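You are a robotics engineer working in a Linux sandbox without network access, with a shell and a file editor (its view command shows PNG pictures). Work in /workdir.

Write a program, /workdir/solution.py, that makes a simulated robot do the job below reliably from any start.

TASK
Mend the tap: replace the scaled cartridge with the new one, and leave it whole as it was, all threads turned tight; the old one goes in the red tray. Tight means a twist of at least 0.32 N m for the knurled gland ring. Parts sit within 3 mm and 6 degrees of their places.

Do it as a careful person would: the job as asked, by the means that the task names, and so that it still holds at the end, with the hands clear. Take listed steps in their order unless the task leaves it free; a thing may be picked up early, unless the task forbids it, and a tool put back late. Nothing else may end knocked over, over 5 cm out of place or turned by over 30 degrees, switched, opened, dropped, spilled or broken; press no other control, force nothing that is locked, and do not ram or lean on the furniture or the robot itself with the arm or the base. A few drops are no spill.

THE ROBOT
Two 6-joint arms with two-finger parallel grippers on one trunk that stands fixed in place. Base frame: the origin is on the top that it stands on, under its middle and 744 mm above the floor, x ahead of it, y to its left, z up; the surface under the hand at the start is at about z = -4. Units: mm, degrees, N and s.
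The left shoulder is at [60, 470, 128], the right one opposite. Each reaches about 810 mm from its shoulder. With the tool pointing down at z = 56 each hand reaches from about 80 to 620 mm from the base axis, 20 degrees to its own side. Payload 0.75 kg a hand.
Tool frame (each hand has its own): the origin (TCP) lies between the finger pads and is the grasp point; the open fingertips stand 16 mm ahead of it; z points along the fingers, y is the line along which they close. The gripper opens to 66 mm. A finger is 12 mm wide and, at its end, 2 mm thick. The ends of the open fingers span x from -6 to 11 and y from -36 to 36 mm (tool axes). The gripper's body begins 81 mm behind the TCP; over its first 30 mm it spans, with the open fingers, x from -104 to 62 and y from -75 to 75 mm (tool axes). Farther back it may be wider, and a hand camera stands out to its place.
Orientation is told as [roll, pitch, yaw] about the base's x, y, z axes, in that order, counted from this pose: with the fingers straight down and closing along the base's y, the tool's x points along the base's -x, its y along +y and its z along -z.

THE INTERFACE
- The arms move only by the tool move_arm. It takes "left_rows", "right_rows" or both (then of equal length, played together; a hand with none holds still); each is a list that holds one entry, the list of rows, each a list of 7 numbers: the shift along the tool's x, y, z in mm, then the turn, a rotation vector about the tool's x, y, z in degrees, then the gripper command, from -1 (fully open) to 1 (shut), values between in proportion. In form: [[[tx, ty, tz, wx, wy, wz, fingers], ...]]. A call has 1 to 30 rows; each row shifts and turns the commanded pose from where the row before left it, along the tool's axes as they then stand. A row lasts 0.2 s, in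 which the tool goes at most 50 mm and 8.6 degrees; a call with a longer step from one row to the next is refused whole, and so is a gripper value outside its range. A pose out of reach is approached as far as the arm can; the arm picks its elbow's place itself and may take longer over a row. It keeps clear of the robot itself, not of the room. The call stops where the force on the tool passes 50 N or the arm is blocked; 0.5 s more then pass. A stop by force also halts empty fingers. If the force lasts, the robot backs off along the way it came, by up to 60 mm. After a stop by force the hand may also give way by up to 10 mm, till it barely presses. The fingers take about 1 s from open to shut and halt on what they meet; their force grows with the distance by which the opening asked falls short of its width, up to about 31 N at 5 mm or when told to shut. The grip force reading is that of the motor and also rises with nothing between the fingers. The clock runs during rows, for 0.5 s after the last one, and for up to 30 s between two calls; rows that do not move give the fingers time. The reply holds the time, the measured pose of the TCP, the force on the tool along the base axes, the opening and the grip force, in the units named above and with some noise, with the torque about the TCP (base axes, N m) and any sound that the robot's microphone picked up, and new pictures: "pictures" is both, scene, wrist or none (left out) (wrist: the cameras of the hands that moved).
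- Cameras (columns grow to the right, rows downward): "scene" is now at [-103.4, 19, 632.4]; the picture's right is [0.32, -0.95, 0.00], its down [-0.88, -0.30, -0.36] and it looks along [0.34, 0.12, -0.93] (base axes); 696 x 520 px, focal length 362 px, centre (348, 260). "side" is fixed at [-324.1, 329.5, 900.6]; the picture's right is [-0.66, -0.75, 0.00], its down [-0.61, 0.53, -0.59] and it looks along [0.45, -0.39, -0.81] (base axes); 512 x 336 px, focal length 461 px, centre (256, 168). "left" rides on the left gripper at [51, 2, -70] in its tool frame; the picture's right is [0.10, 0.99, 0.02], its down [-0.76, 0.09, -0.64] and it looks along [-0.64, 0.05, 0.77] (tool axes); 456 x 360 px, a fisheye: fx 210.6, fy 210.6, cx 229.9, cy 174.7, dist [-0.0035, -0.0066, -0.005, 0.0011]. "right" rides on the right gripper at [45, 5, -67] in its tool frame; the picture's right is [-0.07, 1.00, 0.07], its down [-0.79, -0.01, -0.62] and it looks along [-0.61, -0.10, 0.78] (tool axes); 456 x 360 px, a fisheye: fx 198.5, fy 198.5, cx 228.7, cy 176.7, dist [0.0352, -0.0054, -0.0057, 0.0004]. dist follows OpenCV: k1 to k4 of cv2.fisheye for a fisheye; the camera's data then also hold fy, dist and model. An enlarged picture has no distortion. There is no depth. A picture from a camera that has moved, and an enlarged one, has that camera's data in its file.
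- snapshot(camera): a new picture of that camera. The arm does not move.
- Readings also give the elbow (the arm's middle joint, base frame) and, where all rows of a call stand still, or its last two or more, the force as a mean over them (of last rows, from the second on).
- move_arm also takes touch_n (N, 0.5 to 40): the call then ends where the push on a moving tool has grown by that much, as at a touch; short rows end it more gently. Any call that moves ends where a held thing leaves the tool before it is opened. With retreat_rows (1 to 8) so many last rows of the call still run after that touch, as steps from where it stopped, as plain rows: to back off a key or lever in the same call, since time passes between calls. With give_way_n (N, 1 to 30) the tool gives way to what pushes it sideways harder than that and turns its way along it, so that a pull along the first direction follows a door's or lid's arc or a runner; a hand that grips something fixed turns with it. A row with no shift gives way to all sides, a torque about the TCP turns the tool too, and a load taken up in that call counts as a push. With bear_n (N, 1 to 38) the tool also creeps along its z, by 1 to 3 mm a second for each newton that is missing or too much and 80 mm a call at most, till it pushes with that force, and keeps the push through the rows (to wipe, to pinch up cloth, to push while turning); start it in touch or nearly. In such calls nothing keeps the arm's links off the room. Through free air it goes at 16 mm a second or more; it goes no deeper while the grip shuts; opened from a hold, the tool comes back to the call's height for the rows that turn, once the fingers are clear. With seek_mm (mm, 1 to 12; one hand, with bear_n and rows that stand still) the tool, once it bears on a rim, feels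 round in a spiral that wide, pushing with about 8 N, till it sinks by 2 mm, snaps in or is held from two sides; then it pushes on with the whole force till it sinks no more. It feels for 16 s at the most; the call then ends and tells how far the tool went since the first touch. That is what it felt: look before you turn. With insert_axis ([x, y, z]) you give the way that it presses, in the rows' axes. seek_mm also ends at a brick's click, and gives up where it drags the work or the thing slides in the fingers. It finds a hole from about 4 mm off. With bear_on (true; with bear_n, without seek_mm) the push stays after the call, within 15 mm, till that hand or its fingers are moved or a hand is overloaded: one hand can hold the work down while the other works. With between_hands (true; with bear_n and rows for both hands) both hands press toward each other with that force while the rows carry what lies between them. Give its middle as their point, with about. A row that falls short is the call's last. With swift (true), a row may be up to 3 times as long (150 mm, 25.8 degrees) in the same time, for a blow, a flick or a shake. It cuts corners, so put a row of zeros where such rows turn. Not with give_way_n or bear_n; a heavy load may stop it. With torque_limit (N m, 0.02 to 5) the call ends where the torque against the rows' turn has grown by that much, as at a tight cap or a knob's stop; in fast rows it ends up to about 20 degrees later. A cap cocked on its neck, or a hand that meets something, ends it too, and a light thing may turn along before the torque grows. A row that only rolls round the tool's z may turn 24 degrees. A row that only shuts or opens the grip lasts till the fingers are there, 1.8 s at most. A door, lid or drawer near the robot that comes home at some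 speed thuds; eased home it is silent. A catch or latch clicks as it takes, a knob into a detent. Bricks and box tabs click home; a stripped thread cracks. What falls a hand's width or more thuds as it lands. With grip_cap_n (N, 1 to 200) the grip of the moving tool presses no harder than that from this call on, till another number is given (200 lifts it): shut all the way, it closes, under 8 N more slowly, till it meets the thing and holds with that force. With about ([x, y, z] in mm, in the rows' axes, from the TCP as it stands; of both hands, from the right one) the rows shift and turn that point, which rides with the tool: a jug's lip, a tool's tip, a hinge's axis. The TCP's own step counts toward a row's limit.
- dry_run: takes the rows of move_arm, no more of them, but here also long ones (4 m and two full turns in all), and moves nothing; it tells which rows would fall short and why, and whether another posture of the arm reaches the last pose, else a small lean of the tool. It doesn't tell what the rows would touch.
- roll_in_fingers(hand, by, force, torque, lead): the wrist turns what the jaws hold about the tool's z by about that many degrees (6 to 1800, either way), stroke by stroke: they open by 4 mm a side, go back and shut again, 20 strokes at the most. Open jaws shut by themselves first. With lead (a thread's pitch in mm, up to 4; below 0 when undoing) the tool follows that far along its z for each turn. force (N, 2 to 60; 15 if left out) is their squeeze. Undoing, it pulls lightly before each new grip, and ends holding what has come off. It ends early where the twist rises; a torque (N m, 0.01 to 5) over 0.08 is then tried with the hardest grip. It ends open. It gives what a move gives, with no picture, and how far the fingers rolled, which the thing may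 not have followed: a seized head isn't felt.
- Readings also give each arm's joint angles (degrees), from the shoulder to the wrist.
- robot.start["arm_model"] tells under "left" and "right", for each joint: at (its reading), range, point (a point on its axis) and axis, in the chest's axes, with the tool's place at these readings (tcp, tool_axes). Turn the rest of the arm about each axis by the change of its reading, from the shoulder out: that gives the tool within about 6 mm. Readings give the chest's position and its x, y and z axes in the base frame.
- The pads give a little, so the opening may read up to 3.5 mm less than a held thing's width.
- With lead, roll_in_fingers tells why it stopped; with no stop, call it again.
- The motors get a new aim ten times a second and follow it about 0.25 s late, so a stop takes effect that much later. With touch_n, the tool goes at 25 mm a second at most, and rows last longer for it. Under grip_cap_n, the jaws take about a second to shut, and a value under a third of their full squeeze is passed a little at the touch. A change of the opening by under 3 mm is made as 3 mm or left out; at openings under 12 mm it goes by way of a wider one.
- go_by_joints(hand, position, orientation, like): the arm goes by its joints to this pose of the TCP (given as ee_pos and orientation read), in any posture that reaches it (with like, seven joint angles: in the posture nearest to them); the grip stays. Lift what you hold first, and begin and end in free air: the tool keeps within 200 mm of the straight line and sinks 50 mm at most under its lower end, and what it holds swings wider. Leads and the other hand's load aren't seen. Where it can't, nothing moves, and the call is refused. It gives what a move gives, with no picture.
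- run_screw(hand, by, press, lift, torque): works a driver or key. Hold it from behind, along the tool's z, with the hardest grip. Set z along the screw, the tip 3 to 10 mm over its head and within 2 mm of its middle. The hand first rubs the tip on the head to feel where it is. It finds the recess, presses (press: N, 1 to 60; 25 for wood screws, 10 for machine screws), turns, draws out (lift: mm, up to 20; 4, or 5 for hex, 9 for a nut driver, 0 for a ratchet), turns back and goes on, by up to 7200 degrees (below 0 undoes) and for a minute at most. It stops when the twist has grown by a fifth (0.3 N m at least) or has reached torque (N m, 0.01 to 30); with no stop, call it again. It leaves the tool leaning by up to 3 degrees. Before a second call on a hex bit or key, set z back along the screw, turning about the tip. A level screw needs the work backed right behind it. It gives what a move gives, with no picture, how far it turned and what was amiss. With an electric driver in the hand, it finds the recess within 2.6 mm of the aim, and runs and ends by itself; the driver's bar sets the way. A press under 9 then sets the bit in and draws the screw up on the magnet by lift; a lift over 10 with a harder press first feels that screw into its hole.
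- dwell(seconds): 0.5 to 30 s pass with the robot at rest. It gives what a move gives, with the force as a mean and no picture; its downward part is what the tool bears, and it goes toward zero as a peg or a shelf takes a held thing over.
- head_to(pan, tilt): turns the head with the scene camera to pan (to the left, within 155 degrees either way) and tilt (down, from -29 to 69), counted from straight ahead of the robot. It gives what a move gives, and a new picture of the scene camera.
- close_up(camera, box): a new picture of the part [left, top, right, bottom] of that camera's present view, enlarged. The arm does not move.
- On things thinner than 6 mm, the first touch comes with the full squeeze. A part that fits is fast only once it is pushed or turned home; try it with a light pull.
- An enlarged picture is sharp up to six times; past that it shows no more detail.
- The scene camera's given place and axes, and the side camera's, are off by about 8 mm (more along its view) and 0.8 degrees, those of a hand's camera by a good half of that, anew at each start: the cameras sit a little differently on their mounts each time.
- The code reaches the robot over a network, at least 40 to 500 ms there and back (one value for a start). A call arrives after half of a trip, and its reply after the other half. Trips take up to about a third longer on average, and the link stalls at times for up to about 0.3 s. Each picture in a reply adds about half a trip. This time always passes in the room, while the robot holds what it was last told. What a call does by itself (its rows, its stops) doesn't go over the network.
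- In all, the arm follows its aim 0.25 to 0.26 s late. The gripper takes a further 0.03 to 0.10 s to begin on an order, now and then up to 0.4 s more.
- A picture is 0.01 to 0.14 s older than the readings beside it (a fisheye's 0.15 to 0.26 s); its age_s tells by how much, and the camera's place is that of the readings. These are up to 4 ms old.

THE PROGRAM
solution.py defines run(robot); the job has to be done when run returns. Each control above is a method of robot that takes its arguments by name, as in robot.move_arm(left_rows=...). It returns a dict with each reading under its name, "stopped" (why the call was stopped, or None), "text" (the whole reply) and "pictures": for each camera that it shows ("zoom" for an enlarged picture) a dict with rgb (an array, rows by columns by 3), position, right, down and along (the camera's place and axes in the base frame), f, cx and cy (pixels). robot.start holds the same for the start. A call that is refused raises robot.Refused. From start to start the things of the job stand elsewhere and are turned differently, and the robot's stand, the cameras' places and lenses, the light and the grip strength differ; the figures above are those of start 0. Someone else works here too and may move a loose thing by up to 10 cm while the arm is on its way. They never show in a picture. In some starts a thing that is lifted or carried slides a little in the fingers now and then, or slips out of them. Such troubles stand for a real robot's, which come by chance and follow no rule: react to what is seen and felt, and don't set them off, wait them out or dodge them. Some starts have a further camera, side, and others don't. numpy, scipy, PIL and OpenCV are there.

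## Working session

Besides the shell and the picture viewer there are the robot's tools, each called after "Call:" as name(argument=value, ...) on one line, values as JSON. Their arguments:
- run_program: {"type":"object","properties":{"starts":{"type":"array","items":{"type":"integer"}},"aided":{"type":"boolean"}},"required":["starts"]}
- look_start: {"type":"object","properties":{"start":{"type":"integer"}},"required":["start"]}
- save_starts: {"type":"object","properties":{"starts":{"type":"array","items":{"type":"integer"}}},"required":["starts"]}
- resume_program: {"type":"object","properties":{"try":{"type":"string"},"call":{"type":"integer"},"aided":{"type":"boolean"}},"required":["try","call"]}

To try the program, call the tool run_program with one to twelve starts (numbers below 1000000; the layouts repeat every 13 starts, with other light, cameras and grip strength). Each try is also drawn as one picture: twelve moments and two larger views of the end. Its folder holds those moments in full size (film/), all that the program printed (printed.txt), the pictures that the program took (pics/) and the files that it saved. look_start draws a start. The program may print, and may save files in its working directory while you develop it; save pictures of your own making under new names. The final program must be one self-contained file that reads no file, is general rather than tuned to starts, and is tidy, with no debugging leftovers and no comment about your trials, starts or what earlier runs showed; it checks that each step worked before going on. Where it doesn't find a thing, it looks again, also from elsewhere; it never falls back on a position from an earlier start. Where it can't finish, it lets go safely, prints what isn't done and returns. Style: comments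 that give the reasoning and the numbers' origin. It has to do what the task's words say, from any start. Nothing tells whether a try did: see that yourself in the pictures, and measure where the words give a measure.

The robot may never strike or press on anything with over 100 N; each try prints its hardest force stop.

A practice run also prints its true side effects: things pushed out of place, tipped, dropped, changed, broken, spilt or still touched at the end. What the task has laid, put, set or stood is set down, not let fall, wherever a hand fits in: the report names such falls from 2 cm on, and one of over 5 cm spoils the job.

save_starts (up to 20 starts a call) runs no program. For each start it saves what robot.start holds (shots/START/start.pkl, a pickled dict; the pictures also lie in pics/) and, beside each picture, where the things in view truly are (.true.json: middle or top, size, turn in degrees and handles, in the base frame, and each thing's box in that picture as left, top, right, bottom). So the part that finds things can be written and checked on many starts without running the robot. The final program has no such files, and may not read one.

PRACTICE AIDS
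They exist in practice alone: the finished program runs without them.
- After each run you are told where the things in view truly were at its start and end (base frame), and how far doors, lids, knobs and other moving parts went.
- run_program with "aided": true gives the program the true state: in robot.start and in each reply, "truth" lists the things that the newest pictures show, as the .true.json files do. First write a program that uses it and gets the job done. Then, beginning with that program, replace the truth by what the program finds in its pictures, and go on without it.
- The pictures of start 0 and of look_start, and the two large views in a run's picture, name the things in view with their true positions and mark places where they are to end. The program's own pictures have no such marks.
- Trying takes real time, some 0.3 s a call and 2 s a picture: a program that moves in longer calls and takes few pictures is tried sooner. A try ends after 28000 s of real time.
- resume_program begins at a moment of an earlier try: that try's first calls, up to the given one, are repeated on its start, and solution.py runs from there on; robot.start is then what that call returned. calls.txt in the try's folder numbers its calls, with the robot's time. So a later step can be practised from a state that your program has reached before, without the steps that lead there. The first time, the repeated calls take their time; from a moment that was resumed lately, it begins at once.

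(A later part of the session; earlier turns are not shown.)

```bash
cd /workdir && cat src/10_base.py src/35_parts.py src/40_arm.py
```

```text
"""Mends the tap by changing its cartridge.

As the leaflet shows, the knob is pulled off, the gland ring is unscrewed and
the old cartridge is drawn out; it goes into the red tray. Then the new one is
pushed home, the ring is screwed tight and the knob is snapped back on.

The parts fit to about a millimetre, while the arms' readings are off by ten.
So the tap's block first serves as a gauge for the arms and the cameras. After
that each part is found by fitting its outline to close-ups, be it on the table
or in the fingers, and the last millimetres are done by feel. Every step checks
its result and otherwise begins anew with a look at where the parts now are.
"""

import contextlib
import itertools

import cv2
import numpy as np
from scipy import ndimage
from scipy.optimize import least_squares
from scipy.spatial.transform import Rotation


class Trouble(Exception):
    """A step did not work."""


class Overload(Trouble):
    """The robot has stopped a move at its force limit."""


# ---------------------------------------------------------------- geometry
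# A pose is a 4 x 4 matrix. Lengths are in mm, angles in degrees.

UP = np.array([0.0, 0.0, 1.0])
FINGERS_DOWN = np.diag([-1.0, 1.0, -1.0])  # the tool's axes at orientation 0


def turn(vector):
    return cv2.Rodrigues(np.radians(np.asarray(vector, float)))[0]


def turn_vector(matrix):
    return Rotation.from_matrix(matrix[:3, :3]).as_rotvec(degrees=True)


def pose(place=(0, 0, 0), axes=None):
    out = np.eye(4)
    out[:3, 3] = place
    if axes is not None:
        out[:3, :3] = axes
    return out


def nudge(six):
    """The pose of a shift (first three) and a turn (last three)."""
    return pose(six[:3], turn(six[3:]))


def inverse(frame):
    return pose(-frame[:3, 3] @ frame[:3, :3], frame[:3, :3].T)


def carry(frame, points):
    return np.asarray(points, float) @ frame[:3, :3].T + frame[:3, 3]


def raised(frame, height):
    return pose(UP * height) @ frame


def steps_to(first, last, shift, angle):
    """Poses on the straight way from one to another, at most that shift and angle apart."""
    way, spin = last[:3, 3] - first[:3, 3], turn_vector(inverse(first) @ last)
    count = int(max(length(way) / shift, length(spin) / angle)) + 1
    return [pose(first[:3, 3] + share * way, first[:3, :3] @ turn(share * spin))
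            for share in np.linspace(0, 1, count + 1)[1:]]


def length(vectors):
    return np.linalg.norm(vectors, axis=-1)


def unit(vectors):
    vectors = np.asarray(vectors, float)
    return vectors / (length(vectors)[..., None] + 1e-12)


def bearing(vector):
    return np.degrees(np.arctan2(vector[1], vector[0]))


def wrapped(angle):
    return (angle + 180.0) % 360.0 - 180.0


def circle(radius, height, angles=np.arange(0, 360, 15)):
    a = np.radians(angles)
    return np.c_[radius * np.cos(a), radius * np.sin(a), np.full(len(a), height)]


def tool_down(place, yaw, lean=0.0):
    """The tool pointing down, or leaning about the line along which it closes."""
    return pose(place, turn(UP * yaw) @ FINGERS_DOWN @ turn([0, lean, 0]))


def grid(*steps):
    return np.stack(np.meshgrid(*steps, indexing="ij"), -1).reshape(-1, len(steps)).astype(float)


# ---------------------------------------------------------------- the loose parts

class Part:
    """A turned part. Its frame has the origin under its middle and z along its axis.

    `profile` gives radius and height from foot to top, `marks` the clear
    circles on its faces and `seams` those round its side. `tilt` is that of
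    the toppled part, `seat` the height of its foot in the tap, and `hold` the
    radius and height at which the fingertips take it as it stands: as far
    down as they can get, since it may slide a centimetre in them.
    """

    def __init__(self, name, colour, scale, profile, marks, seat, hold, seams=(), tilt=0):
        self.name, self.colour, self.seat, self.tilt = name, colour, seat * scale, tilt
        self.profile, self.marks, self.seams = (np.array(sizes) * scale for sizes in (profile, marks, seams))
        self.radius, self.height = self.profile.max(0)
        self.is_cartridge = self.height > 2 * self.radius
        self.standing_hold, self.top_is_free = np.array(hold) * scale, True
        self.toppled = pose(axes=turn(UP * 180)) @ self.propped(tilt)
        self.frame = None  # where it was last seen or left

    def propped(self, tilt):
        """Its frame when it touches the ground with its middle over the origin and its top tilted toward x."""
        frame = pose(axes=turn([0, tilt, 0])) @ pose(-UP * self.height / 2)
        return raised(frame, -carry(frame, np.vstack(self.solids()))[:, 2].min())

    @property
    def lies(self):
        return self.frame is not None and bool(self.frame[2, 2] < 0.5)

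    @property
    def attitude(self):
        return self.toppled if self.lies else np.eye(4)

    @property
    def ground(self):
        return self.frame @ inverse(self.attitude)

    def grip_circle(self):
        """The radius and height at which to take it as it is.

        A lying cartridge's top is mostly clear of whatever it has rolled against; if not, its neck will do.
        """
        if self.lies and not self.is_cartridge:
            return self.radius, self.height / 2 - PAD
        return self.profile[-1] - [0, PAD + 2] if self.lies and self.top_is_free else self.standing_hold

    @property
    def width(self):
        return 2 * self.grip_circle()[0]

    @property
    def hold(self):
        return self.grip_circle()[1]

    @property
    def pivot(self):
        """Where the pads bear on it; it can tilt about that."""
        return pose(UP * (self.hold + PAD))

    def tilted(self, frame, angle):
        return frame @ self.pivot @ pose(axes=turn([0, angle, 0])) @ inverse(self.pivot)

    def rests_at(self, place):
        """Its frames when at rest there: it stands, or may have toppled any way."""
        yaws = range(0, 360, 15) if self.tilt else ()
        return [pose(place)] + [pose(place, turn(UP * yaw)) @ self.toppled for yaw in yaws]

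    def patches(self, picture):
        """The mask of what could be this part. Chrome has no colour, but the ring's hole is dark."""
        mask = picture.coloured(self.colour) if self.colour else picture.value < 0.5
        if self.colour not in (BLUE, BRASS):
            mask &= ndimage.maximum_filter(picture.saturation, 5) < 0.4
        return ndimage.binary_closing(mask, iterations=2).astype(np.uint8)

    def is_twin(self, picture, mask):
        """Whether the mask covers the other cartridge: 0.6 or more of the new one shows brass, 0.1 of the old."""
        brass = picture.coloured(BRASS)[mask].sum() > 0.3 * mask.sum()
        return self.colour == (VERDIGRIS if brass else BRASS)

    def solids(self):
        return [np.vstack([circle(*rim, np.arange(0, 360, 6)) for rim in rims])
                for rims in zip(self.profile, self.profile[1:])]

    def edges(self, picture, frame, hidden):
        """Its outline and its marks, but for what the mask `hidden` covers."""
        eye = frame[:3, 3]

        def rim(radius, height):
            angles = np.arange(0, 360, 75 / radius)  # a point every 1.3 mm
            return circle(radius, height, angles), circle(np.sign(eye[2] - height), 0, angles + 90)

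        edges = [rim(*size) for size in self.profile]
        for (radius, low), (upper, high) in zip(self.profile, self.profile[1:]):
            if radius == upper < length(eye[:2]) and high - low > 5:
                side = np.degrees(np.arccos(radius / length(eye[:2])))
                left, right = circle(radius, 0, bearing(eye) + np.array([-side, side]))
                edges += [line_points(right + UP * low, right + UP * high, 10),
                          line_points(left + UP * high, left + UP * low, 10)]
        solids = self.solids()

        def outside(edge, mask, gap):
            pixels, normals = edge_normals(picture, *edge, frame)
            free = sample(mask, pixels + gap * normals) == 0
            return edge[0][free], edge[1][free]

        edges = [outside(joined(edges), picture.covered(solids, frame), 1.5)]
        for radius, height in self.marks:
            if unit(eye - UP * height)[2] > (0.5 if self.is_cartridge else 0.15):  # wide faces show even aslant
                above = [solid for solid in solids if solid[:, 2].mean() > height + 2]
                edges.append(outside(rim(radius, height), picture.covered(above, frame), 0))
        if unit(eye)[2] < 0.7:  # seen from the side, the near third of each seam shows
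            for radius, height in self.seams:
                near = bearing(eye) + np.arange(-60, 61, 48 / radius)
                edges.append((circle(radius, height, near), circle(1, 0, near + 90)))
        return outside(joined(edges), hidden, 0)


def parts_at(scale):
    """The knob, the ring and the old and the new cartridge, as measured in close-ups."""
    cartridge = dict(profile=[(10.8, 0), (10.8, 4), (11.9, 4), (11.9, 28.7), (15.2, 28.7), (15.2, 31.9),
                              (9.5, 31.9), (9.5, 46.7), (3.6, 46.7), (3.6, 62.1)],
                     marks=[(3.6, 62.1), (9.5, 46.7)], seams=[(11.9, 4)], tilt=82, seat=68.1, hold=(9.4, 34.3))
    return (Part("the knob", BLUE, scale,
                 profile=[(19.7, 0), (19.7, 15), (20, 15), (20, 19.7), (16.1, 23.8), (8.4, 24.3)],
                 marks=[(8.5, 23.8)], seat=116.5, hold=(19.5, 2)),
            Part("the gland ring", None, scale, profile=[(22.8, 0), (22.8, 14.2), (21.3, 16)],
                 marks=[(10.2, 16), (22.8, 14.2)], seams=[(22.8, 0), (22.8, 11.4), (22.8, 14.4)], tilt=90,
                 seat=89, hold=(23, 0.5)),
            Part("the old cartridge", VERDIGRIS, scale, **cartridge),
            Part("the new cartridge", BRASS, scale, **cartridge))


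def fingertips(tool, width):
    return carry(tool, [[0, width / 2, TIP], [0, -width / 2, TIP]])


def finger_solids(width):
    """Both fingers in the tool's frame, out to where they leave the camera's view."""
    back, _, inner = FINGER_EDGES
    left = np.array([back[1], inner[0], 4 * back[0] - 3 * back[1], 4 * inner[1] - 3 * inner[0],
                     (4 * back[0] - 3 * back[1]) * [1, 0, 1]]) + [0, width / 2, 0]
    return [left, left * [1, -1, 1]]


# ---------------------------------------------------------------- an arm

JOINTS = [0, 1, 3, 4, 5, 6]  # the third of the seven readings is no joint
OPENING, UPPER_ARM = 66.0, 300.0
DRAWN_IN = [-15, 105, 0, 90]  # the middle joints with the hand upright, 280 mm out and 230 mm high
HARDEST = 45.0  # N as read; the robot stops itself at 50
STIFFNESS = np.array([0.75, 4.6, 4.0, 0.18, 0.65, 0.18])  # N m per degree that a motor trails


class Arm:
    """Moves one hand to true poses.

    The true joint angles are the motors' plus `offsets`, which the survey
    finds. Friction lets each motor trail its command by up to a degree; these
    lags are learnt for both directions and added to the commands.
    """

    def __init__(self, robot, side):
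        self.robot, self.side = robot, side
        model, chest = robot.start["arm_model"][side], np.array(robot.start["chest position"])
        # The left arm's readings are mirrored; counted this way, both arms are alike.
        self.signs = np.array([-1, 1, 1, -1, 1, -1]) if side == "left" else np.ones(6)
        self.at = np.array(model["at"])[JOINTS] * self.signs
        self.ranges = np.array(model["range"])[JOINTS]
        self.points = np.array(model["point"])[JOINTS] + chest
        self.axes = unit(np.array(model["axis"])[JOINTS]) * self.signs[:, None]
        self.tool_at = pose(model["tcp"] + chest,
                            Rotation.from_matrix(np.array(model["tool_axes"]).T).as_matrix())
        self.shoulder = self.points[1]
        self.offsets = np.zeros(6)
        # First values of the lags in degrees, as measured in free air: with gravity, and against the motion.
        self.sag = np.array([0, -0.9, 0, 0, -0.2, 0])
        self.friction = np.array([0.1, 0.85, 0.4, 0.14, 0.25, 0.25])
        self.grip, self.last_sound = -1.0, ""
        self.note(robot.start)
        self.command = self.read
        self.lens = robot.start["pictures"][side]
        self.told_mount = inverse(self.read) @ told_frame(self.lens)
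        self.mount = self.told_mount

    def chain(self, angles):
        """The tool's pose at these joint angles, and its change per degree of each."""
        frame, points, axes = np.eye(4), [], []
        for point, axis, angle in zip(self.points, self.axes, angles - self.at):
            points.append(carry(frame, point))
            axes.append(frame[:3, :3] @ axis)
            spin = turn(axis * angle)
            frame = frame @ pose(point - spin @ point, spin)
        tool = frame @ self.tool_at
        return tool, np.hstack([np.radians(np.cross(axes, tool[:3, 3] - points)), axes]).T

    def solve(self, goal, angles):
        """Joint angles near `angles` that give the pose, or None."""
        for _ in range(40):
            tool, rates = self.chain(angles)
            miss = np.r_[goal[:3, 3] - tool[:3, 3], turn_vector(goal @ inverse(tool))]
            if abs(miss).max() < 1e-3:
                return angles
            step = np.linalg.lstsq(rates, miss, rcond=1e-4)[0]
            angles = angles + step * min(1, 25 / abs(step).max())
        return None

    def motors_for(self, goal, near):
        angles = self.solve(goal, near + self.offsets)
        if angles is None:
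            raise Trouble(f"the {self.side} hand cannot reach {goal[:3, 3].round()}")
        return angles - self.offsets

    @property
    def tool(self):
        return self.chain(self.motors + self.offsets)[0]

    def note(self, reply):
        """Takes in this arm's readings from a reply."""
        def reading(name):
            return np.array(reply[f"{self.side}_{name}"], float)

        axes = Rotation.from_euler("xyz", reading("orientation"), degrees=True).as_matrix()
        self.read = pose(reading("ee_pos"), axes @ FINGERS_DOWN)
        told = reading("joint angles")[JOINTS] * self.signs
        solved = self.solve(self.read, told)  # the pose is read more finely than the angles
        self.motors = told if solved is None else solved
        self.force, self.torque = reading("force"), reading("ft_torque")
        self.width = float(reading("gripper_width"))
        self.stopped, self.text = reply["stopped"], reply["text"]
        self.last_sound = "".join(line for line in self.text.splitlines() if "heard" in line) or self.last_sound

    def rows(self, commands):
        steps = [inverse(last) @ command for last, command in zip([self.command, *commands], commands)]
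        return {f"{self.side}_rows": [[[*s[:3, 3].tolist(), *turn_vector(s).tolist(), self.grip] for s in steps]]}

    def send(self, commands, **options):
        """Runs through commanded poses, one to a row, till a call is stopped."""
        for first in range(0, len(commands), 30):
            batch = commands[first:first + 30]
            self.note(self.robot.move_arm(**self.rows(batch), **options))
            self.command = batch[-1]
            if self.stopped:
                self.command = self.read
                if "torque_limit" in options and "torque" in self.stopped:
                    return
                raise (Overload if "passed its limit" in self.stopped else Trouble)(self.stopped)
            if "out of reach" in self.text:
                self.by_joints(self.read, self.motors)
                raise Trouble(f"the {self.side} arm fell short")

    def drive(self, postures, load=None, **options):
        """Runs through motor angles, one posture to a row, leading each joint by its lag.

        `load` is the upward force in N that the tool is to exert; it is given,
        be it 0, whenever the tool touches something.
        """
        extra = self.chain(postures[-1])[1][2] * np.degrees(1e-3) * (load or 0) / STIFFNESS
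        ways, commands = np.zeros(6), []
        for last, posture in zip([self.motors, *postures], postures):
            ways = np.clip(ways + (posture - last) / 0.2, -1, 1)
            commands.append(self.chain(posture + self.sag + ways * self.friction + extra)[0])
        # Under a heavy load the last command lies more than one row away.
        self.send(steps_to(self.command, commands[0], 45, 8)[:-1] + commands + commands[-1:], **options)
        if load is None and not self.stopped:
            short = np.clip(postures[-1] - self.motors, -1, 1)
            self.sag = self.sag + 0.25 * short
            self.friction = np.maximum(self.friction + 0.12 * short * ways, 0)

    def line(self, goal, step=25.0, **options):
        """Goes straight to a true pose, `step` mm to a row at the most."""
        postures = [self.motors]
        for tool in steps_to(self.tool, goal, step, 6):
            postures.append(self.motors_for(tool, postures[-1]))
        self.drive(postures[1:], **options)

    def posture_for(self, goal):
        """Motor angles for a true pose, with the elbow up and clear of the joints' ends; or None."""
        heading = bearing(carry(goal, [0, 0, -200]) - self.shoulder)  # of the wrist
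        roll = wrapped(heading + 90 - bearing(goal[:3, 1]))
        angles = self.solve(goal, np.array([heading, 10, 100, 0, 70, roll]))
        if angles is None:
            return None
        motors = wrapped(angles - self.offsets)
        inside = (motors > self.ranges[:, 0] + 5).all() and (motors < self.ranges[:, 1] - 5).all()
        # A straight elbow or wrist cannot be steered, and the room may end just beyond the left arm's stand.
        outboard = UPPER_ARM * np.sin(np.radians(motors[:2])).prod() * (self.side == "left")
        return motors if inside and motors[2] > 32 and motors[4] > 15 and outboard < 125 else None

    def swing(self, route):
        """Goes from posture to posture by turning all joints evenly, in rows of up to 30 mm and 7 degrees."""
        postures = [self.motors]
        for end in route:
            start = postures[-1]
            tools = [self.chain(angles)[0] for angles in np.linspace(start, end, 9)]
            steps = [inverse(first) @ last for first, last in zip(tools, tools[1:])]
            count = int(8 * max(max(length(s[:3, 3]) / 30, length(turn_vector(s)) / 7) for s in steps)) + 1
            shares = np.r_[0.3, np.arange(1, count), count - 0.3, count] / count  # eased at both ends
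            postures += [start + share * (end - start) for share in shares]
        self.drive(postures[1:])

    def can_run(self, postures):
        """Asks the robot whether it would keep clear of itself on the way through these postures."""
        paces = [12, 40, 40, 40, 40, 40]  # degrees to a row; such chords of the swing are 2 mm off its arc
        tools = [self.chain(angles)[0] for last, posture in zip([self.motors, *postures], postures)
                 for angles in np.linspace(last, posture, int((abs(posture - last) / paces).max()) + 2)[1:]]
        return "fall short" not in self.robot.dry_run(**self.rows(tools))["text"]

    def routes(self, posture):
        """Lists of postures that lead to another one.

        The arm turns at the nearer of the two reaches, short of the leaflet. The
        wrist rolls on the way, or, to get past the head's mast, afterwards or
        first. Failing that, the arm draws in further.
        """
        now = self.motors
        for first, last in ((now, posture), (now, np.r_[posture[:5], now[5]]), (np.r_[now[:5], posture[5]], posture)):
            inner, outer = sorted([first, last],
                                  key=lambda angles: length(self.chain(angles)[0][:2, 3] - self.shoulder[:2]))
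            stops = [now, first, np.r_[outer[0], inner[1:]], last, posture]
            yield [stop for before, stop in zip(stops, stops[1:]) if stop is not before]
        yield [np.r_[end[0], DRAWN_IN, end[5]] for end in (now, posture)] + [posture]

    def clear_route(self, posture, *onward):
        return next((route for route in self.routes(posture) if self.can_run([*route, *onward])), None)

    def go_to(self, goal):
        """Swings to a pose in the open. The robot's check cuts corners, so its no is not final."""
        posture = self.posture_for(goal)
        self.swing(self.clear_route(posture) or next(self.routes(posture)))

    def settle(self, goal, within):
        """Corrects the tool's place till it is `within` so many mm along its axes.

        Each move scatters by about 0.8 mm, so the bounds widen from try to try.
        """
        for ease in np.linspace(1, 2.5, 12):
            if length(carry(inverse(goal), self.tool[:3, 3]) / within) < ease:
                return
            if self.force[2] > 22:  # friction alone reads up to 15 N
                raise Trouble(f"the {self.side} hand has landed on something")
            self.line(goal, 3.0)

    def come_down(self, goal, within):
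        """Goes down to a pose. The first aim is high, since a long move may end 6 mm too low."""
        self.line(raised(goal, 6), 8)
        self.settle(goal, within)

    def rock(self, shift):
        """Rocks the tool to and fro, which lets a tight fit creep under a steady push or pull."""
        self.send([pose(shift * way) @ self.command for way in [1, 1, -1, -1] * 2 + [0]])

    def roll_to(self, angle, pace, **options):
        """Turns the wrist alone, `pace` degrees to a row at the most."""
        way = angle - self.motors[5]
        rolls = np.linspace(0, way, int(abs(way) / pace) + 2)[1:]
        self.send([self.command @ pose(axes=turn(UP * roll)) for roll in rolls], **options)

    def push(self, goal, most, step=1.5):
        """Works the tool up or down to a pose, or till a snap; gives the way left.

        The force asked of the soft joints grows while the tool does not advance,
        up to `most` N. Friction takes a part of that, and the reading caps it.
        """
        way = np.sign(goal[2, 3] - self.tool[2, 3])
        force = 0.0
        with contextlib.suppress(Overload):
            for _ in range(80):
                before = self.tool[2, 3]
                left = (goal[2, 3] - before) * way
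                if left < 0.4 or force > most or length(self.force) > HARDEST or "snap" in self.text:
                    break
                self.line(raised(goal, -way * max(left - step, 0)), 2.0, load=way * force)
                gained = (self.tool[2, 3] - before) * way
                force = max(0.0, force + min(3.0, 3.0 * (0.7 * step - gained)))
        return (goal[2, 3] - self.tool[2, 3]) * way

    def by_joints(self, goal, posture):
        """Goes to a pose as the motors read it; afterwards the commanded pose is known."""
        angles = Rotation.from_matrix(goal[:3, :3] @ FINGERS_DOWN).as_euler("xyz", degrees=True)
        readings = np.insert(posture * self.signs, 2, 0)
        self.note(self.robot.go_by_joints(hand=self.side, position=goal[:3, 3].tolist(),
                                          orientation=angles.tolist(), like=readings.tolist()))
        self.command = self.read if self.stopped else goal

    def fingers(self, opening):
        self.grip = float(np.clip(1 - 2 * opening / OPENING, -1, 1))
        self.send([self.command] * 2)
```

```bash
cd /workdir && cat src/60_hands.py
```

```text
# ---------------------------------------------------------------- seeing and handling parts

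TRAVEL = 185.0  # the TCP's height over the table at which whatever it holds clears the tap
ROLLS = sorted(range(-160, 161, 10), key=abs)  # of the wrist, in order of preference
LEANS = (0, 10, -10, 20, -20, 30)
# The undersides of the gripper's body and of its camera, and the wrist.
BODY = np.vstack([grid(np.linspace(-104, 62, 12), np.linspace(-75, 75, 11), [-81]),
                  grid([35, 57, 80], [-25, 0, 25], [-55]), grid([-45, 45], [-45, 45], [-250])])
TRAY_FLOOR = 4.0  # its thickness
PLAY = 22.0  # by how much the fingers are wider than a part as they come down round it
GRASP = [0.9, 1.8, 1.3]  # how far the tool may be off as the fingers shut; they centre it along y
FITS = 0.45  # of a model's edges, 0.55 to 0.95 fit the part itself, and under 0.4 other things
# How far a fit may shift and turn a part, in its own axes.
STANDING = [3, 3, 0.5, 0.2, 0.2, 0.01]
LYING = [0.5, 3, 3, 6, 0.2, 0.01]
IN_TAP = [0.1, 0.1, 1, 0.1, 0.1, 0.01]
SLID = [0.3, 0.2, 1, 0.01, 0.01, 0.01]
TILTED = [0.3, 0.2, 1, 0.3, 1, 0.01]


def grip_on(part, lean, yaw=0):
    """The pose in the tool's frame of the ground under a part that is taken as planned.

    The pads' middle lies 2.5 mm off the wrist's axis. The ring has to be on
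    that axis to be turned. The tips go 11 mm past a lying cartridge's stem,
    which is 18 mm over the table.
    """
    aside = 0 if "ring" in part.name else 2.5
    past = 11 if part.lies else PAD
    return pose([aside, 0, TIP - past]) @ inverse(tool_down((part.attitude @ part.pivot)[:3, 3], yaw, lean))


class Hands:
    """Both arms, of which one works at a time while the other rests."""

    def __init__(self, robot):
        self.arms = {side: Arm(robot, side) for side in ("left", "right")}
        self.survey = Survey(robot, self.arms)
        self.arm = self.arms["right"]
        self.parts, self.tray = (), None
        self.snags = []  # where fingers have come down on something
        self.held = self.grip = None  # the part in the working hand, and its pose there

    # Places

    def seat(self, part):
        return self.survey.tap[:3, 3] + UP * part.seat

    def height(self):
        """How far the held part is over its seat."""
        return (self.arm.tool @ self.grip)[2, 3] - self.seat(self.held)[2]

    def at_tap(self, frame):
        return length(frame[:2, 3] - self.survey.tap[:2, 3]) < 20

    def on_block(self, place):
        x, y, _ = self.survey.from_tap(pose(place))[:3, 3]
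        return BLOCK_X[0] < x < BLOCK_X[1] and BLOCK_Y[0] < y < BLOCK_Y[1]

    def in_tray(self, place):
        return self.tray is not None and length(place - self.tray) < 65  # half its width

    def nearest_arm(self, place):
        return min(self.arms.values(), key=lambda arm: length(place - arm.shoulder))

    def other_arm(self, arm):
        return self.arms["left" if arm.side == "right" else "right"]

    # Seeing

    def hand_in(self, picture, with_load=False):
        """The mask of the working hand's fingers in a picture of its own camera."""
        solids = finger_solids(self.arm.width)
        if with_load:
            solids += [carry(self.grip, solid) for solid in self.held.solids()]
        mask = picture.covered([carry(self.arm.tool, solid) for solid in solids])
        return cv2.dilate(mask, np.ones((13, 13), np.uint8))

    def fit(self, part, guesses, shifts, camera=None):
        """Looks at a part; gives its true pose and the share of its edges that fit.

        Each guess is a frame, which may be off by one of `shifts`, and the freedom to refine it.
        """
        reach = part.radius + 4
        box = grid([-reach, reach], [-reach, reach], [-4, part.height + 4])
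        room = [carry(frame, box) + shift for frame, _ in guesses for shift in grid(*zip(shifts.min(0), shifts.max(0)))]
        picture = self.survey.close_up(camera or self.arm.side, np.vstack(room))
        hidden = self.hand_in(picture) * (camera != "scene")

        def edges(seen):
            points, tangents = part.edges(picture, part.pivot @ seen, hidden)
            points = points - part.pivot[:3, 3]
            on_tap = carry(inverse(self.survey.tap) @ picture.frame @ inverse(seen), points) / self.survey.scale
            free = (length(on_tap[:, :2]) > RIM[0]) | (on_tap[:, 2] > RIM[1] + 6)  # the thread's edges mislead
            return points[free], tangents[free]

        fits = [(0.0, guesses[0][0], 0.0)]
        for frame, freedom in guesses:
            seen = inverse(frame @ part.pivot) @ picture.frame
            seen = shift_onto(picture, picture.rgb, edges(seen), seen, shifts @ frame[:3, :3], 4)
            seen, _, share = fit_edges(picture, picture.rgb, edges, seen, freedom, (10, 7, 5))
            shape = picture.covered(part.solids(), part.pivot @ seen)
            if not share or (shape > hidden).sum() < shape.sum() / 3 or part.is_twin(picture, shape > hidden):
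                continue
            sharpness = sharpness_along(picture, edges(seen), seen)
            if frame[2, 2] < 0.5 and not part.is_cartridge and sharpness < 0.55:
                continue  # any straight line fits nearly half of a ring that is on its edge
            # The first guess is the likeliest, and clutter can favour a wrong one by 0.08.
            merit = sharpness + 0.08 * (frame is guesses[0][0])
            fits.append((merit, picture.frame @ inverse(part.pivot @ seen), share))
            if share > 0.75:
                break
        return max(fits, key=lambda fit: fit[0])[1:]

    def see_loose(self, part, slack, camera=None, frames=None):
        """Finds a part on the table or the block, up to `slack` mm from its frame or from one of `frames`."""
        steps, frames = np.linspace(-slack, slack, 31), frames or [part.frame]
        guesses = [(frame, STANDING if frame[2, 2] > 0.5 else LYING) for frame in frames]
        seen, share = self.fit(part, guesses, grid(steps, steps, [0]), camera)
        if share < FITS:
            raise Trouble(f"{part.name} is not where it was")
        # Its height and tilt are known better than they are seen.
        part.frame = max(frames, key=lambda frame: frame[:3, 2] @ seen[:3, 2])
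        if part.lies:
            part.frame = pose(axes=turn(UP * (bearing(seen[:3, 2]) - bearing(part.frame[:3, 2])))) @ part.frame
        part.frame = pose(((seen - part.frame) @ part.pivot)[:3, 3] * [1, 1, 0]) @ part.frame

    def see_in_tap(self, part):
        """How far a part is over its seat; 0 if it is not made out, for the fingers to try."""
        steps = np.arange(-1, 1.1, 0.5)
        frame, share = self.fit(part, [(pose(self.seat(part)), IN_TAP)], grid(steps, steps, np.arange(-1, 24)))
        return frame[2, 3] - self.seat(part)[2] if share > FITS else 0

    def still_held(self):
        """The pads give, so that the opening reads about 1 mm less than the part's width."""
        return abs(self.arm.width + 1 - self.held.width) < 3

    def see_held(self):
        """Finds how the held part sits in the fingers, since it may have slid."""
        if not self.still_held():
            raise Trouble(f"{self.held.name} has left the fingers")
        frame, tilts = self.arm.tool @ self.grip, sorted(range(-16, 17, 4), key=abs)
        guesses = [(frame, SLID)] + [(self.held.tilted(frame, tilt), TILTED) for tilt in tilts]
        shifts = grid(np.arange(-5, 5.1, 0.5), [0], np.arange(-4, 14, 0.5)) @ self.arm.tool[:3, :3].T
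        frame, share = self.fit(self.held, guesses, shifts)
        if share > 0.5:
            self.grip = inverse(self.arm.tool) @ frame

    def table_view(self):
        """A picture of the table from the head, with both arms out of the way."""
        self.rest(self.arm)
        return self.survey.close_up("scene", grid([-120, 340], [-430, 430], [self.survey.table]))

    def lookouts(self):
        """Cameras and their pictures of the table: the head, then each hand over its half and behind the mast."""
        yield "scene", self.table_view()
        for arm in (self.arm, self.other_arm(self.arm)):
            self.use(arm)
            arm.fingers(OPENING)
            side = np.sign(arm.shoulder[1])
            for x, yaw, xs, ys in ((110, 80, [-80, 300], [-40, 400]), (-10, 115, [-140, 40], [-40, 180])):
                arm.go_to(tool_down([x, side * 180, 260], -side * yaw, 10))
                yield arm.side, self.survey.close_up(arm.side, grid(xs, side * np.array(ys), [self.survey.table]))

    def likely_places(self, part, picture):
        """The ground under each patch of a picture that has the part's colour and size."""
        block, middle_height = BLOCK_TOP * self.survey.scale, min(part.height - 3, 20)
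        _, _, stats, middles = cv2.connectedComponentsWithStats(part.patches(picture))
        for middle, area in zip(middles[1:], stats[1:, cv2.CC_STAT_AREA]):
            high, low = (picture.on_level(middle, self.survey.table + z + middle_height) - UP * middle_height
                         for z in (block, 0))
            place = high if self.on_block(high) else low + UP * TRAY_FLOOR * self.in_tray(low)
            radius = np.sqrt(area / np.pi) * carry(inverse(picture.frame), place)[2] / picture.f
            if 0.25 < radius / part.radius < 1.8 and place[0] < 340 and abs(place[1]) < 420:
                yield place

    def find(self, part):
        """Whether a part is on the table, on the block or in the tray. Looks first where it was left."""
        last = (self.survey.tap if part.frame is None else part.ground)[:3, 3]
        for camera, picture in self.lookouts():
            places = [place for place in (last, *self.likely_places(part, picture)) if not self.at_tap(pose(place))]
            for place in sorted(places, key=lambda place: length(place - last))[:6]:
                with contextlib.suppress(Trouble):
                    self.see_loose(part, 15, camera, part.rests_at(place))
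                    if not self.at_tap(part.frame):  # the pillar's foot looks much like the ring
                        part.top_is_free = not self.is_crowded(carry(part.frame, [UP * part.height]), part)
                        return True
        part.frame = None
        return False

    def free_spots(self, arms, reach):
        """Places on the bare table within `reach` of these arms' shoulders, the roomiest first."""
        picture = self.table_view()
        xs, ys = np.arange(-120, 320, 2), np.arange(-400, 400, 2)
        cells = grid(xs, ys, [self.survey.table])
        pixels = picture.pixels(cells).reshape(len(xs), len(ys), 2)
        # Soft shadows stay under this steepness; the edges of things pass it.
        steepness = ndimage.gaussian_gradient_magnitude(np.log(sample(picture.rgb, pixels).mean(2) + 0.05), 1)
        grey = sample(picture.grey().astype(np.uint8), pixels) > 0
        bare = (steepness < 0.035) & grey & picture.shows(pixels)
        room = 2 * ndimage.distance_transform_edt(np.pad(bare, 1))[1:-1, 1:-1].ravel()
        # Beside tall things the whole hand needs room: the head's mast on the
        # origin, and the leaflet, whose edges are the colourless ones ahead of the tap.
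        ahead = np.maximum(cells[:, 0] - self.survey.tap[0, 3], 0)
        from_leaflet = 2 * ndimage.distance_transform_edt(bare | ndimage.binary_dilation(~grey, iterations=10)).ravel()
        from_tap = length(cells - self.survey.tap[:3, 3])
        from_shoulders = np.array([length((cells - arm.shoulder)[:, :2]) for arm in arms])
        leeway = np.min([room, from_leaflet - 0.35 * ahead, length(cells) - 85], axis=0)
        scores = np.minimum(leeway, 65) - 0.03 * from_tap - 0.25 * ahead
        cramped = (room < 42) | (from_tap < 125) | (from_shoulders.min(0) < 190)
        scores[cramped | (from_shoulders.max(0) > reach)] = -np.inf
        spots = []
        while scores.max() > -np.inf and len(spots) < 12:
            spots.append(cells[scores.argmax()])
            scores[length(cells - spots[-1]) < 30] = -np.inf
        return spots

    def parking(self, arm):
        """Free places near an arm; first those where it need not lean, even if the part ends 10 mm nearer."""
        def must_lean(spot):
            heading = bearing(spot - arm.shoulder)
            return arm.posture_for(tool_down(spot + circle(-10, TRAVEL, [heading])[0], heading)) is None

        return sorted(self.free_spots([arm], 400), key=must_lean)

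    def see_tray(self):
        """Finds the middle of the red tray's floor; gives whether something is in the tray."""
        self.rest(self.arm)
        level = self.survey.table + 18  # about half way up its walls
        for pan in (0, 40, -40):
            picture = self.survey.overview(pan)
            red = picture.coloured(RED)
            outlines, _ = cv2.findContours(red.astype(np.uint8), cv2.RETR_EXTERNAL, cv2.CHAIN_APPROX_SIMPLE)
            hulls = [cv2.convexHull(outline) for outline in outlines if cv2.contourArea(outline) > 1200]
            # It shows about 125 by 155 mm large; furniture may be reddish too.
            sizes = [cv2.minAreaRect(np.float32(picture.on_level(hull[:, 0], level)[:, :2]))[1] for hull in hulls]
            hulls = [hull for hull, size in zip(hulls, sizes) if 85 < min(size) and max(size) < 210]
            if hulls:
                break
        else:
            raise Trouble("the red tray is nowhere to be seen")
        tray = cv2.fillConvexPoly(np.zeros(red.shape, np.uint8), max(hulls, key=cv2.contourArea), 1)
        middle = picture.on_level(np.argwhere(tray)[:, ::-1], level).mean(0)
        self.tray = np.array([*middle[:2], self.survey.table + TRAY_FLOOR])
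        if pan:
            self.survey.overview(0)
        # A cartridge covers 200 pixels or more.
        return (ndimage.binary_erosion(tray, iterations=3) & (picture.saturation < 0.35)).sum() > 60

    def check_ground(self, place):
        """Makes sure that the ground under the held part is as it was when the hand set out."""
        disc = place + np.vstack([circle(radius, 0, np.arange(0, 360, 5)) for radius in (0, 12, 24, 36)])
        picture = self.survey.close_up(self.arm.side, place + circle(60, 0))
        pixels = picture.pixels(disc)
        free = picture.shows(pixels) & (sample(self.hand_in(picture, True), pixels) == 0)
        # With no table in the picture to balance it on, the tray's hue may be off.
        ground = picture.saturation > 0.4 if self.in_tray(place) else picture.grey()
        if (free & (sample(ground.astype(np.uint8), pixels) == 0)).sum() > 0.12 * len(disc):
            raise Trouble(f"the place for {self.held.name} has changed")

    # Moving

    def use(self, arm):
        if arm is not self.arm:
            self.rest(self.arm)
        self.arm = arm

    def rise(self):
        way = self.survey.table + TRAVEL - self.arm.tool[2, 3]
        if way > 12:
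            self.arm.line(raised(self.arm.tool, way), 12)

    def rest(self, arm):
        """Parks an arm high and ahead of its shoulder, where it hides nothing."""
        side = np.sign(arm.shoulder[1])
        goal = tool_down([276, side * 391, 330], -side * 20)
        if length(goal[:3, 3] - arm.tool[:3, 3]) > 30:
            self.rise()
            arm.go_to(goal)

    def has_room(self, tool, part):
        """Whether the hand, open for a part, keeps 5 mm or more off the pillar, the spout and the head's motor."""
        # The tap is empty while a cartridge lies about.
        top = (RIM if part.lies and part.is_cartridge else KNOB_EDGE)[1] + 5
        pieces = [(BODY, 38)]
        if not self.at_tap(tool):
            fingers = [np.linspace(*ends, 20) for solid in finger_solids(min(part.width + PLAY, OPENING))
                       for ends in itertools.combinations(solid, 2)]
            pieces.append((np.vstack(fingers), 27))
        for points, radius in pieces:
            x, y, z = carry(inverse(self.survey.tap) @ tool, points).T / self.survey.scale
            if (((np.hypot(x, y) < radius) & (z < top)) | ((abs(x - 50) < 54) & (abs(y) < 16) & (z < 93))).any():
                return False
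        x, y, z = carry(tool, BODY).T
        return not ((np.hypot(x, y) < 35) & (z < 135)).any()  # that motor stands on the origin

    def is_crowded(self, points, part):
        """Whether another part or a snag is near one of these points; 15 mm leave room for a finger."""
        things = [(snag, 0) for snag in self.snags]
        things += [(other.ground[:3, 3], other.radius) for other in self.parts
                   if other is not part and other.frame is not None and not self.at_tap(other.frame)]
        return any(length((points - middle)[:, :2]).min() < radius + 15 for middle, radius in things)

    def overreach(self, tool):
        """Ranks a pose by how many centimetres the hand reaches beyond the block.

        The leaflet stands there, between the arms and leaning back, so that
        of two poses far beyond the block the one farther out is better.
        """
        x, y, z = carry(tool, BODY).T
        beyond = max(((x - 0.4 * (z - self.survey.table)).max() - self.survey.tap[0, 3] - BLOCK_Y[1]) // 10, 1)
        return beyond, -abs(y.mean()) * (beyond > 6)

    def way_over(self, part, places, grips, rolls=ROLLS):
        """The first place and grip with which the working hand can have a part at rest, or None.

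        Gives the frame of the ground under the part, the grip and the route to travelling height over it.
        """
        def rank(tool):
            return self.is_crowded(fingertips(tool, part.width + PLAY), part), self.overreach(tool)

        arm = self.arm
        for place, grip in ((place, grip) for place in places for grip in grips):
            tools = [pose(place, turn(UP * (bearing(place - arm.shoulder) - roll))) @ inverse(grip) for roll in rolls]
            for tool in sorted(tools, key=rank):
                if self.has_room(tool, part):
                    way = self.survey.table + TRAVEL - tool[2, 3]
                    postures = [arm.posture_for(raised(tool, way * share)) for share in (1, 0.5, -0.05)]
                    route = all(posture is not None for posture in postures) and arm.clear_route(*postures)
                    if route:
                        return tool @ grip, grip, route
        return None

    def holds_on(self, part, leans):
        """The place, grips and rolls with which a loose part might be taken."""
        ground = part.ground
        if not part.lies:
            return [ground[:3, 3]], [grip_on(part, lean) for lean in leans], ROLLS
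        # It is round, so the hand may also lean sideways, and face either way along it.
        sideways = [part.toppled @ pose(axes=turn(UP * angle)) @ inverse(part.toppled) for angle in (0, 15, -15)]
        grips = [grip_on(part, *way) @ side for side in sideways for lean in leans for way in ((lean, 180), (-lean, 0))]
        grips.sort(key=lambda grip: self.overreach(ground @ inverse(grip)))
        return [ground[:3, 3]], grips, [bearing(ground[:3, 3] - self.arm.shoulder) - bearing(ground[:3, 0])]

    def can_take(self, arm, part, leans):
        self.use(arm)
        return self.way_over(part, *self.holds_on(part, leans)) is not None

    def go_over(self, part, places, grips, rolls=ROLLS):
        way = self.way_over(part, places, grips, rolls)
        if way is None:
            raise Trouble(f"the {self.arm.side} hand finds no way for {part.name}")
        frame, grip, route = way
        self.arm.swing(route)
        return frame, grip

    # Handling

    def close_on(self, part, grip):
        """Shuts the fingers on a part, allowing for how far the hand has come to rest off its aim."""
        self.arm.fingers(0)
        off = carry(inverse(self.arm.tool @ grip), part.frame[:3, 3])
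        self.held, self.grip = part, grip @ pose(off * [1, 0, 1])
        if not self.still_held():
            raise Trouble(f"the fingers missed {part.name}")

    def let_go(self, gap=14):
        """Takes the strain off the arm, lest it spring, and opens the fingers."""
        part, self.held = self.held, None
        self.arm.line(self.arm.tool, load=0)
        self.arm.fingers(max(part.width, self.arm.width) + gap)

    def grasp_in_tap(self, part, rolls=ROLLS):
        """Takes hold of a part in the tap; gives the tool's pose for the part at its seat."""
        arm = self.nearest_arm(self.seat(part))
        self.use(arm)
        arm.fingers(OPENING)
        frame, grip = self.go_over(part, [self.seat(part)], [grip_on(part, 0)], rolls)
        self.survey.sight(arm.side)
        frame[:3, 3] = self.seat(part)
        if part.is_cartridge:  # little of it shows, so the fingertips feel for its flange
            arm.fingers(part.width + 8)
            arm.come_down(raised(frame, 25) @ inverse(grip), [1.5, 1.5, 7])
            height = arm.push(raised(frame, -1) @ inverse(grip), 6, 2.5)
        else:
            height = self.see_in_tap(part)
        part.frame = raised(frame, max(height, 0))
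        arm.come_down(part.frame @ inverse(grip), GRASP)
        self.close_on(part, grip)
        return frame @ inverse(self.grip)

    def tips_at(self, part, height):
        """The upright tool's pose over a part in the tap, with the fingertips that high over the table."""
        return pose(self.survey.tap[:3, 3] + UP * (height - part.hold), part.frame[:3, :3]) @ inverse(grip_on(part, 0))

    def press_flange(self, most):
        """Eases the grip on a cartridge and presses on its flange; gives how far that is over its seat."""
        goal = self.tips_at(self.held, FLANGE * self.survey.scale + 1)  # the tips touch 1 mm ahead of their outline
        self.let_go(3)
        height = self.arm.push(goal, most, 2.5)
        self.arm.line(self.arm.tool, load=0)
        return height

    def feel_in(self, seated, height, slack):
        """Lowers the held part lightly to `height` over its seat; wiggles it if it stops over `slack` short."""
        for way in (None, *seated[:3, :2].T):
            if way is not None:
                self.arm.rock(way * 6)
            if self.height() < height or self.arm.push(raised(seated, height), 6) < slack:
                return
        if self.height() > height + 7:
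            raise Trouble(f"{self.held.name} does not find its way in")

    def lift_off(self, seated, height):
        """Draws the held part straight up till it is `height` over its seat, and then clear."""
        if self.height() < height and self.arm.push(raised(seated, height), 30, 2.5) > 3:
            raise Trouble(f"{self.held.name} does not come off")
        self.rise()
        self.see_held()

    def pick_up(self, part, leans):
        """Takes a loose part, looking at it anew on the way down."""
        arm = self.arm
        arm.fingers(part.width + PLAY)
        part.frame, grip = (frame @ part.attitude for frame in self.go_over(part, *self.holds_on(part, leans)))
        for height, slack in ((80 - part.hold * (not part.lies), 12), (32, 5)):
            arm.line(raised(part.frame @ inverse(grip), height), 15)
            self.see_loose(part, slack)
        if part.lies:
            arm.fingers(part.width + 8)  # it may have rolled against something
        try:
            arm.come_down(part.frame @ inverse(grip), GRASP)
        except Trouble:
            self.snags += list(fingertips(arm.tool, arm.width))
            raise
        self.see_loose(part, 4)
        self.close_on(part, grip)
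        arm.line(raised(arm.tool, 12), 4)
        self.see_held()
        self.rise()

    def set_down(self, places, rolls=ROLLS):
        """Stands the held part at the first of these places that the hand can get to.

        Held across, a cartridge is laid. The ring is too low for the hand to
        lean over 30 degrees; it is propped on its rim, and tips onto its foot.
        """
        arm, part = self.arm, self.held
        slant = np.degrees(np.arctan2(self.grip[2, 0], -self.grip[2, 2]))  # of the fingers to its axis
        at_rest = part.toppled if part.is_cartridge and slant > 60 else np.eye(4)
        attitude = part.propped(slant - 30) if not part.is_cartridge and slant > 35 else at_rest
        ground, grip = self.go_over(part, places, [self.grip @ inverse(attitude)], rolls)
        if not self.on_block(ground[:3, 3]):
            self.check_ground(ground[:3, 3])
        arm.line(raised(ground @ inverse(grip), 20), 15)
        self.see_held()
        goal = ground @ attitude @ inverse(self.grip)
        arm.line(raised(goal, 5), 5)
        if arm.push(raised(goal, -7 - part.hold), 5) < 0.5:
            raise Trouble(f"there is nothing under {part.name}")
        part.frame = ground @ at_rest
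        self.let_go()
        self.rise()

    def stand_up(self, part):
        """Stands up a part if it has toppled.

        The hand takes it leaning 32 degrees one way and sets it down leaning
        up to 50 the other way, from behind, where there is nothing; thus its
        body stays 30 mm over the table both times. Where there is no room to
        lean, the part is first laid elsewhere.
        """
        for _ in range(3):
            if not part.lies:
                return
            if not self.held:
                near = self.nearest_arm(part.frame[:3, 3])
                leans = (32, 0, 20, -20) if part.top_is_free else (0, -20)
                self.use(near if self.can_take(near, part, leans) else self.other_arm(near))
                if not part.is_cartridge:  # from afar, the ring's top is easily taken for its foot
                    self.go_over(part, *self.holds_on(part, leans))
                    self.see_loose(part, 12, frames=part.rests_at(part.ground[:3, 3]))
                self.pick_up(part, leans)
            from_behind = -np.sign(self.arm.shoulder[1]) * np.array([90, 70, 110])
            self.set_down(self.parking(self.arm), from_behind)
            if not self.find(part):
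                break
        raise Trouble(f"{part.name} has toppled")

    def meeting_places(self):
        """Where both hands reach: that is little more than the middle line, where the block usually is."""
        for side in (-38, 38):
            spots = self.survey.on_tap(grid(range(60, 101, 10), [side], [BLOCK_TOP]))
            yield from sorted(spots[abs(spots[:, 1]) < 70], key=lambda spot: abs(spot[1]))
        yield from self.free_spots(self.arms.values(), 530)

    def fetch(self, part, arm):
        """Gets a loose or held part into that hand; the other one passes it on if need be."""
        if not self.held:
            if not self.can_take(arm, part, LEANS):
                self.stand_up(part)
                self.use(self.other_arm(arm))
            self.pick_up(part, LEANS)
        if self.arm is not arm:
            self.set_down(self.meeting_places())
            self.use(arm)
            self.pick_up(part, LEANS)

    def offer(self, height, rolls=ROLLS):
        """Brings the held part onto the tap's axis, `height` over its seat; gives the tool's pose at the seat."""
        frame, _ = self.go_over(self.held, [self.seat(self.held)], [self.grip], rolls)
        self.survey.sight(self.arm.side)
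        self.see_held()
        frame[:3, 3] = self.seat(self.held)
        self.held.frame, over = frame, raised(frame, height * self.survey.scale)
        self.arm.line(raised(over @ inverse(self.grip), 7), 8)
        self.see_held()
        self.arm.settle(over @ inverse(self.grip), [0.6, 0.6, 2])
        return frame @ inverse(self.grip)
```

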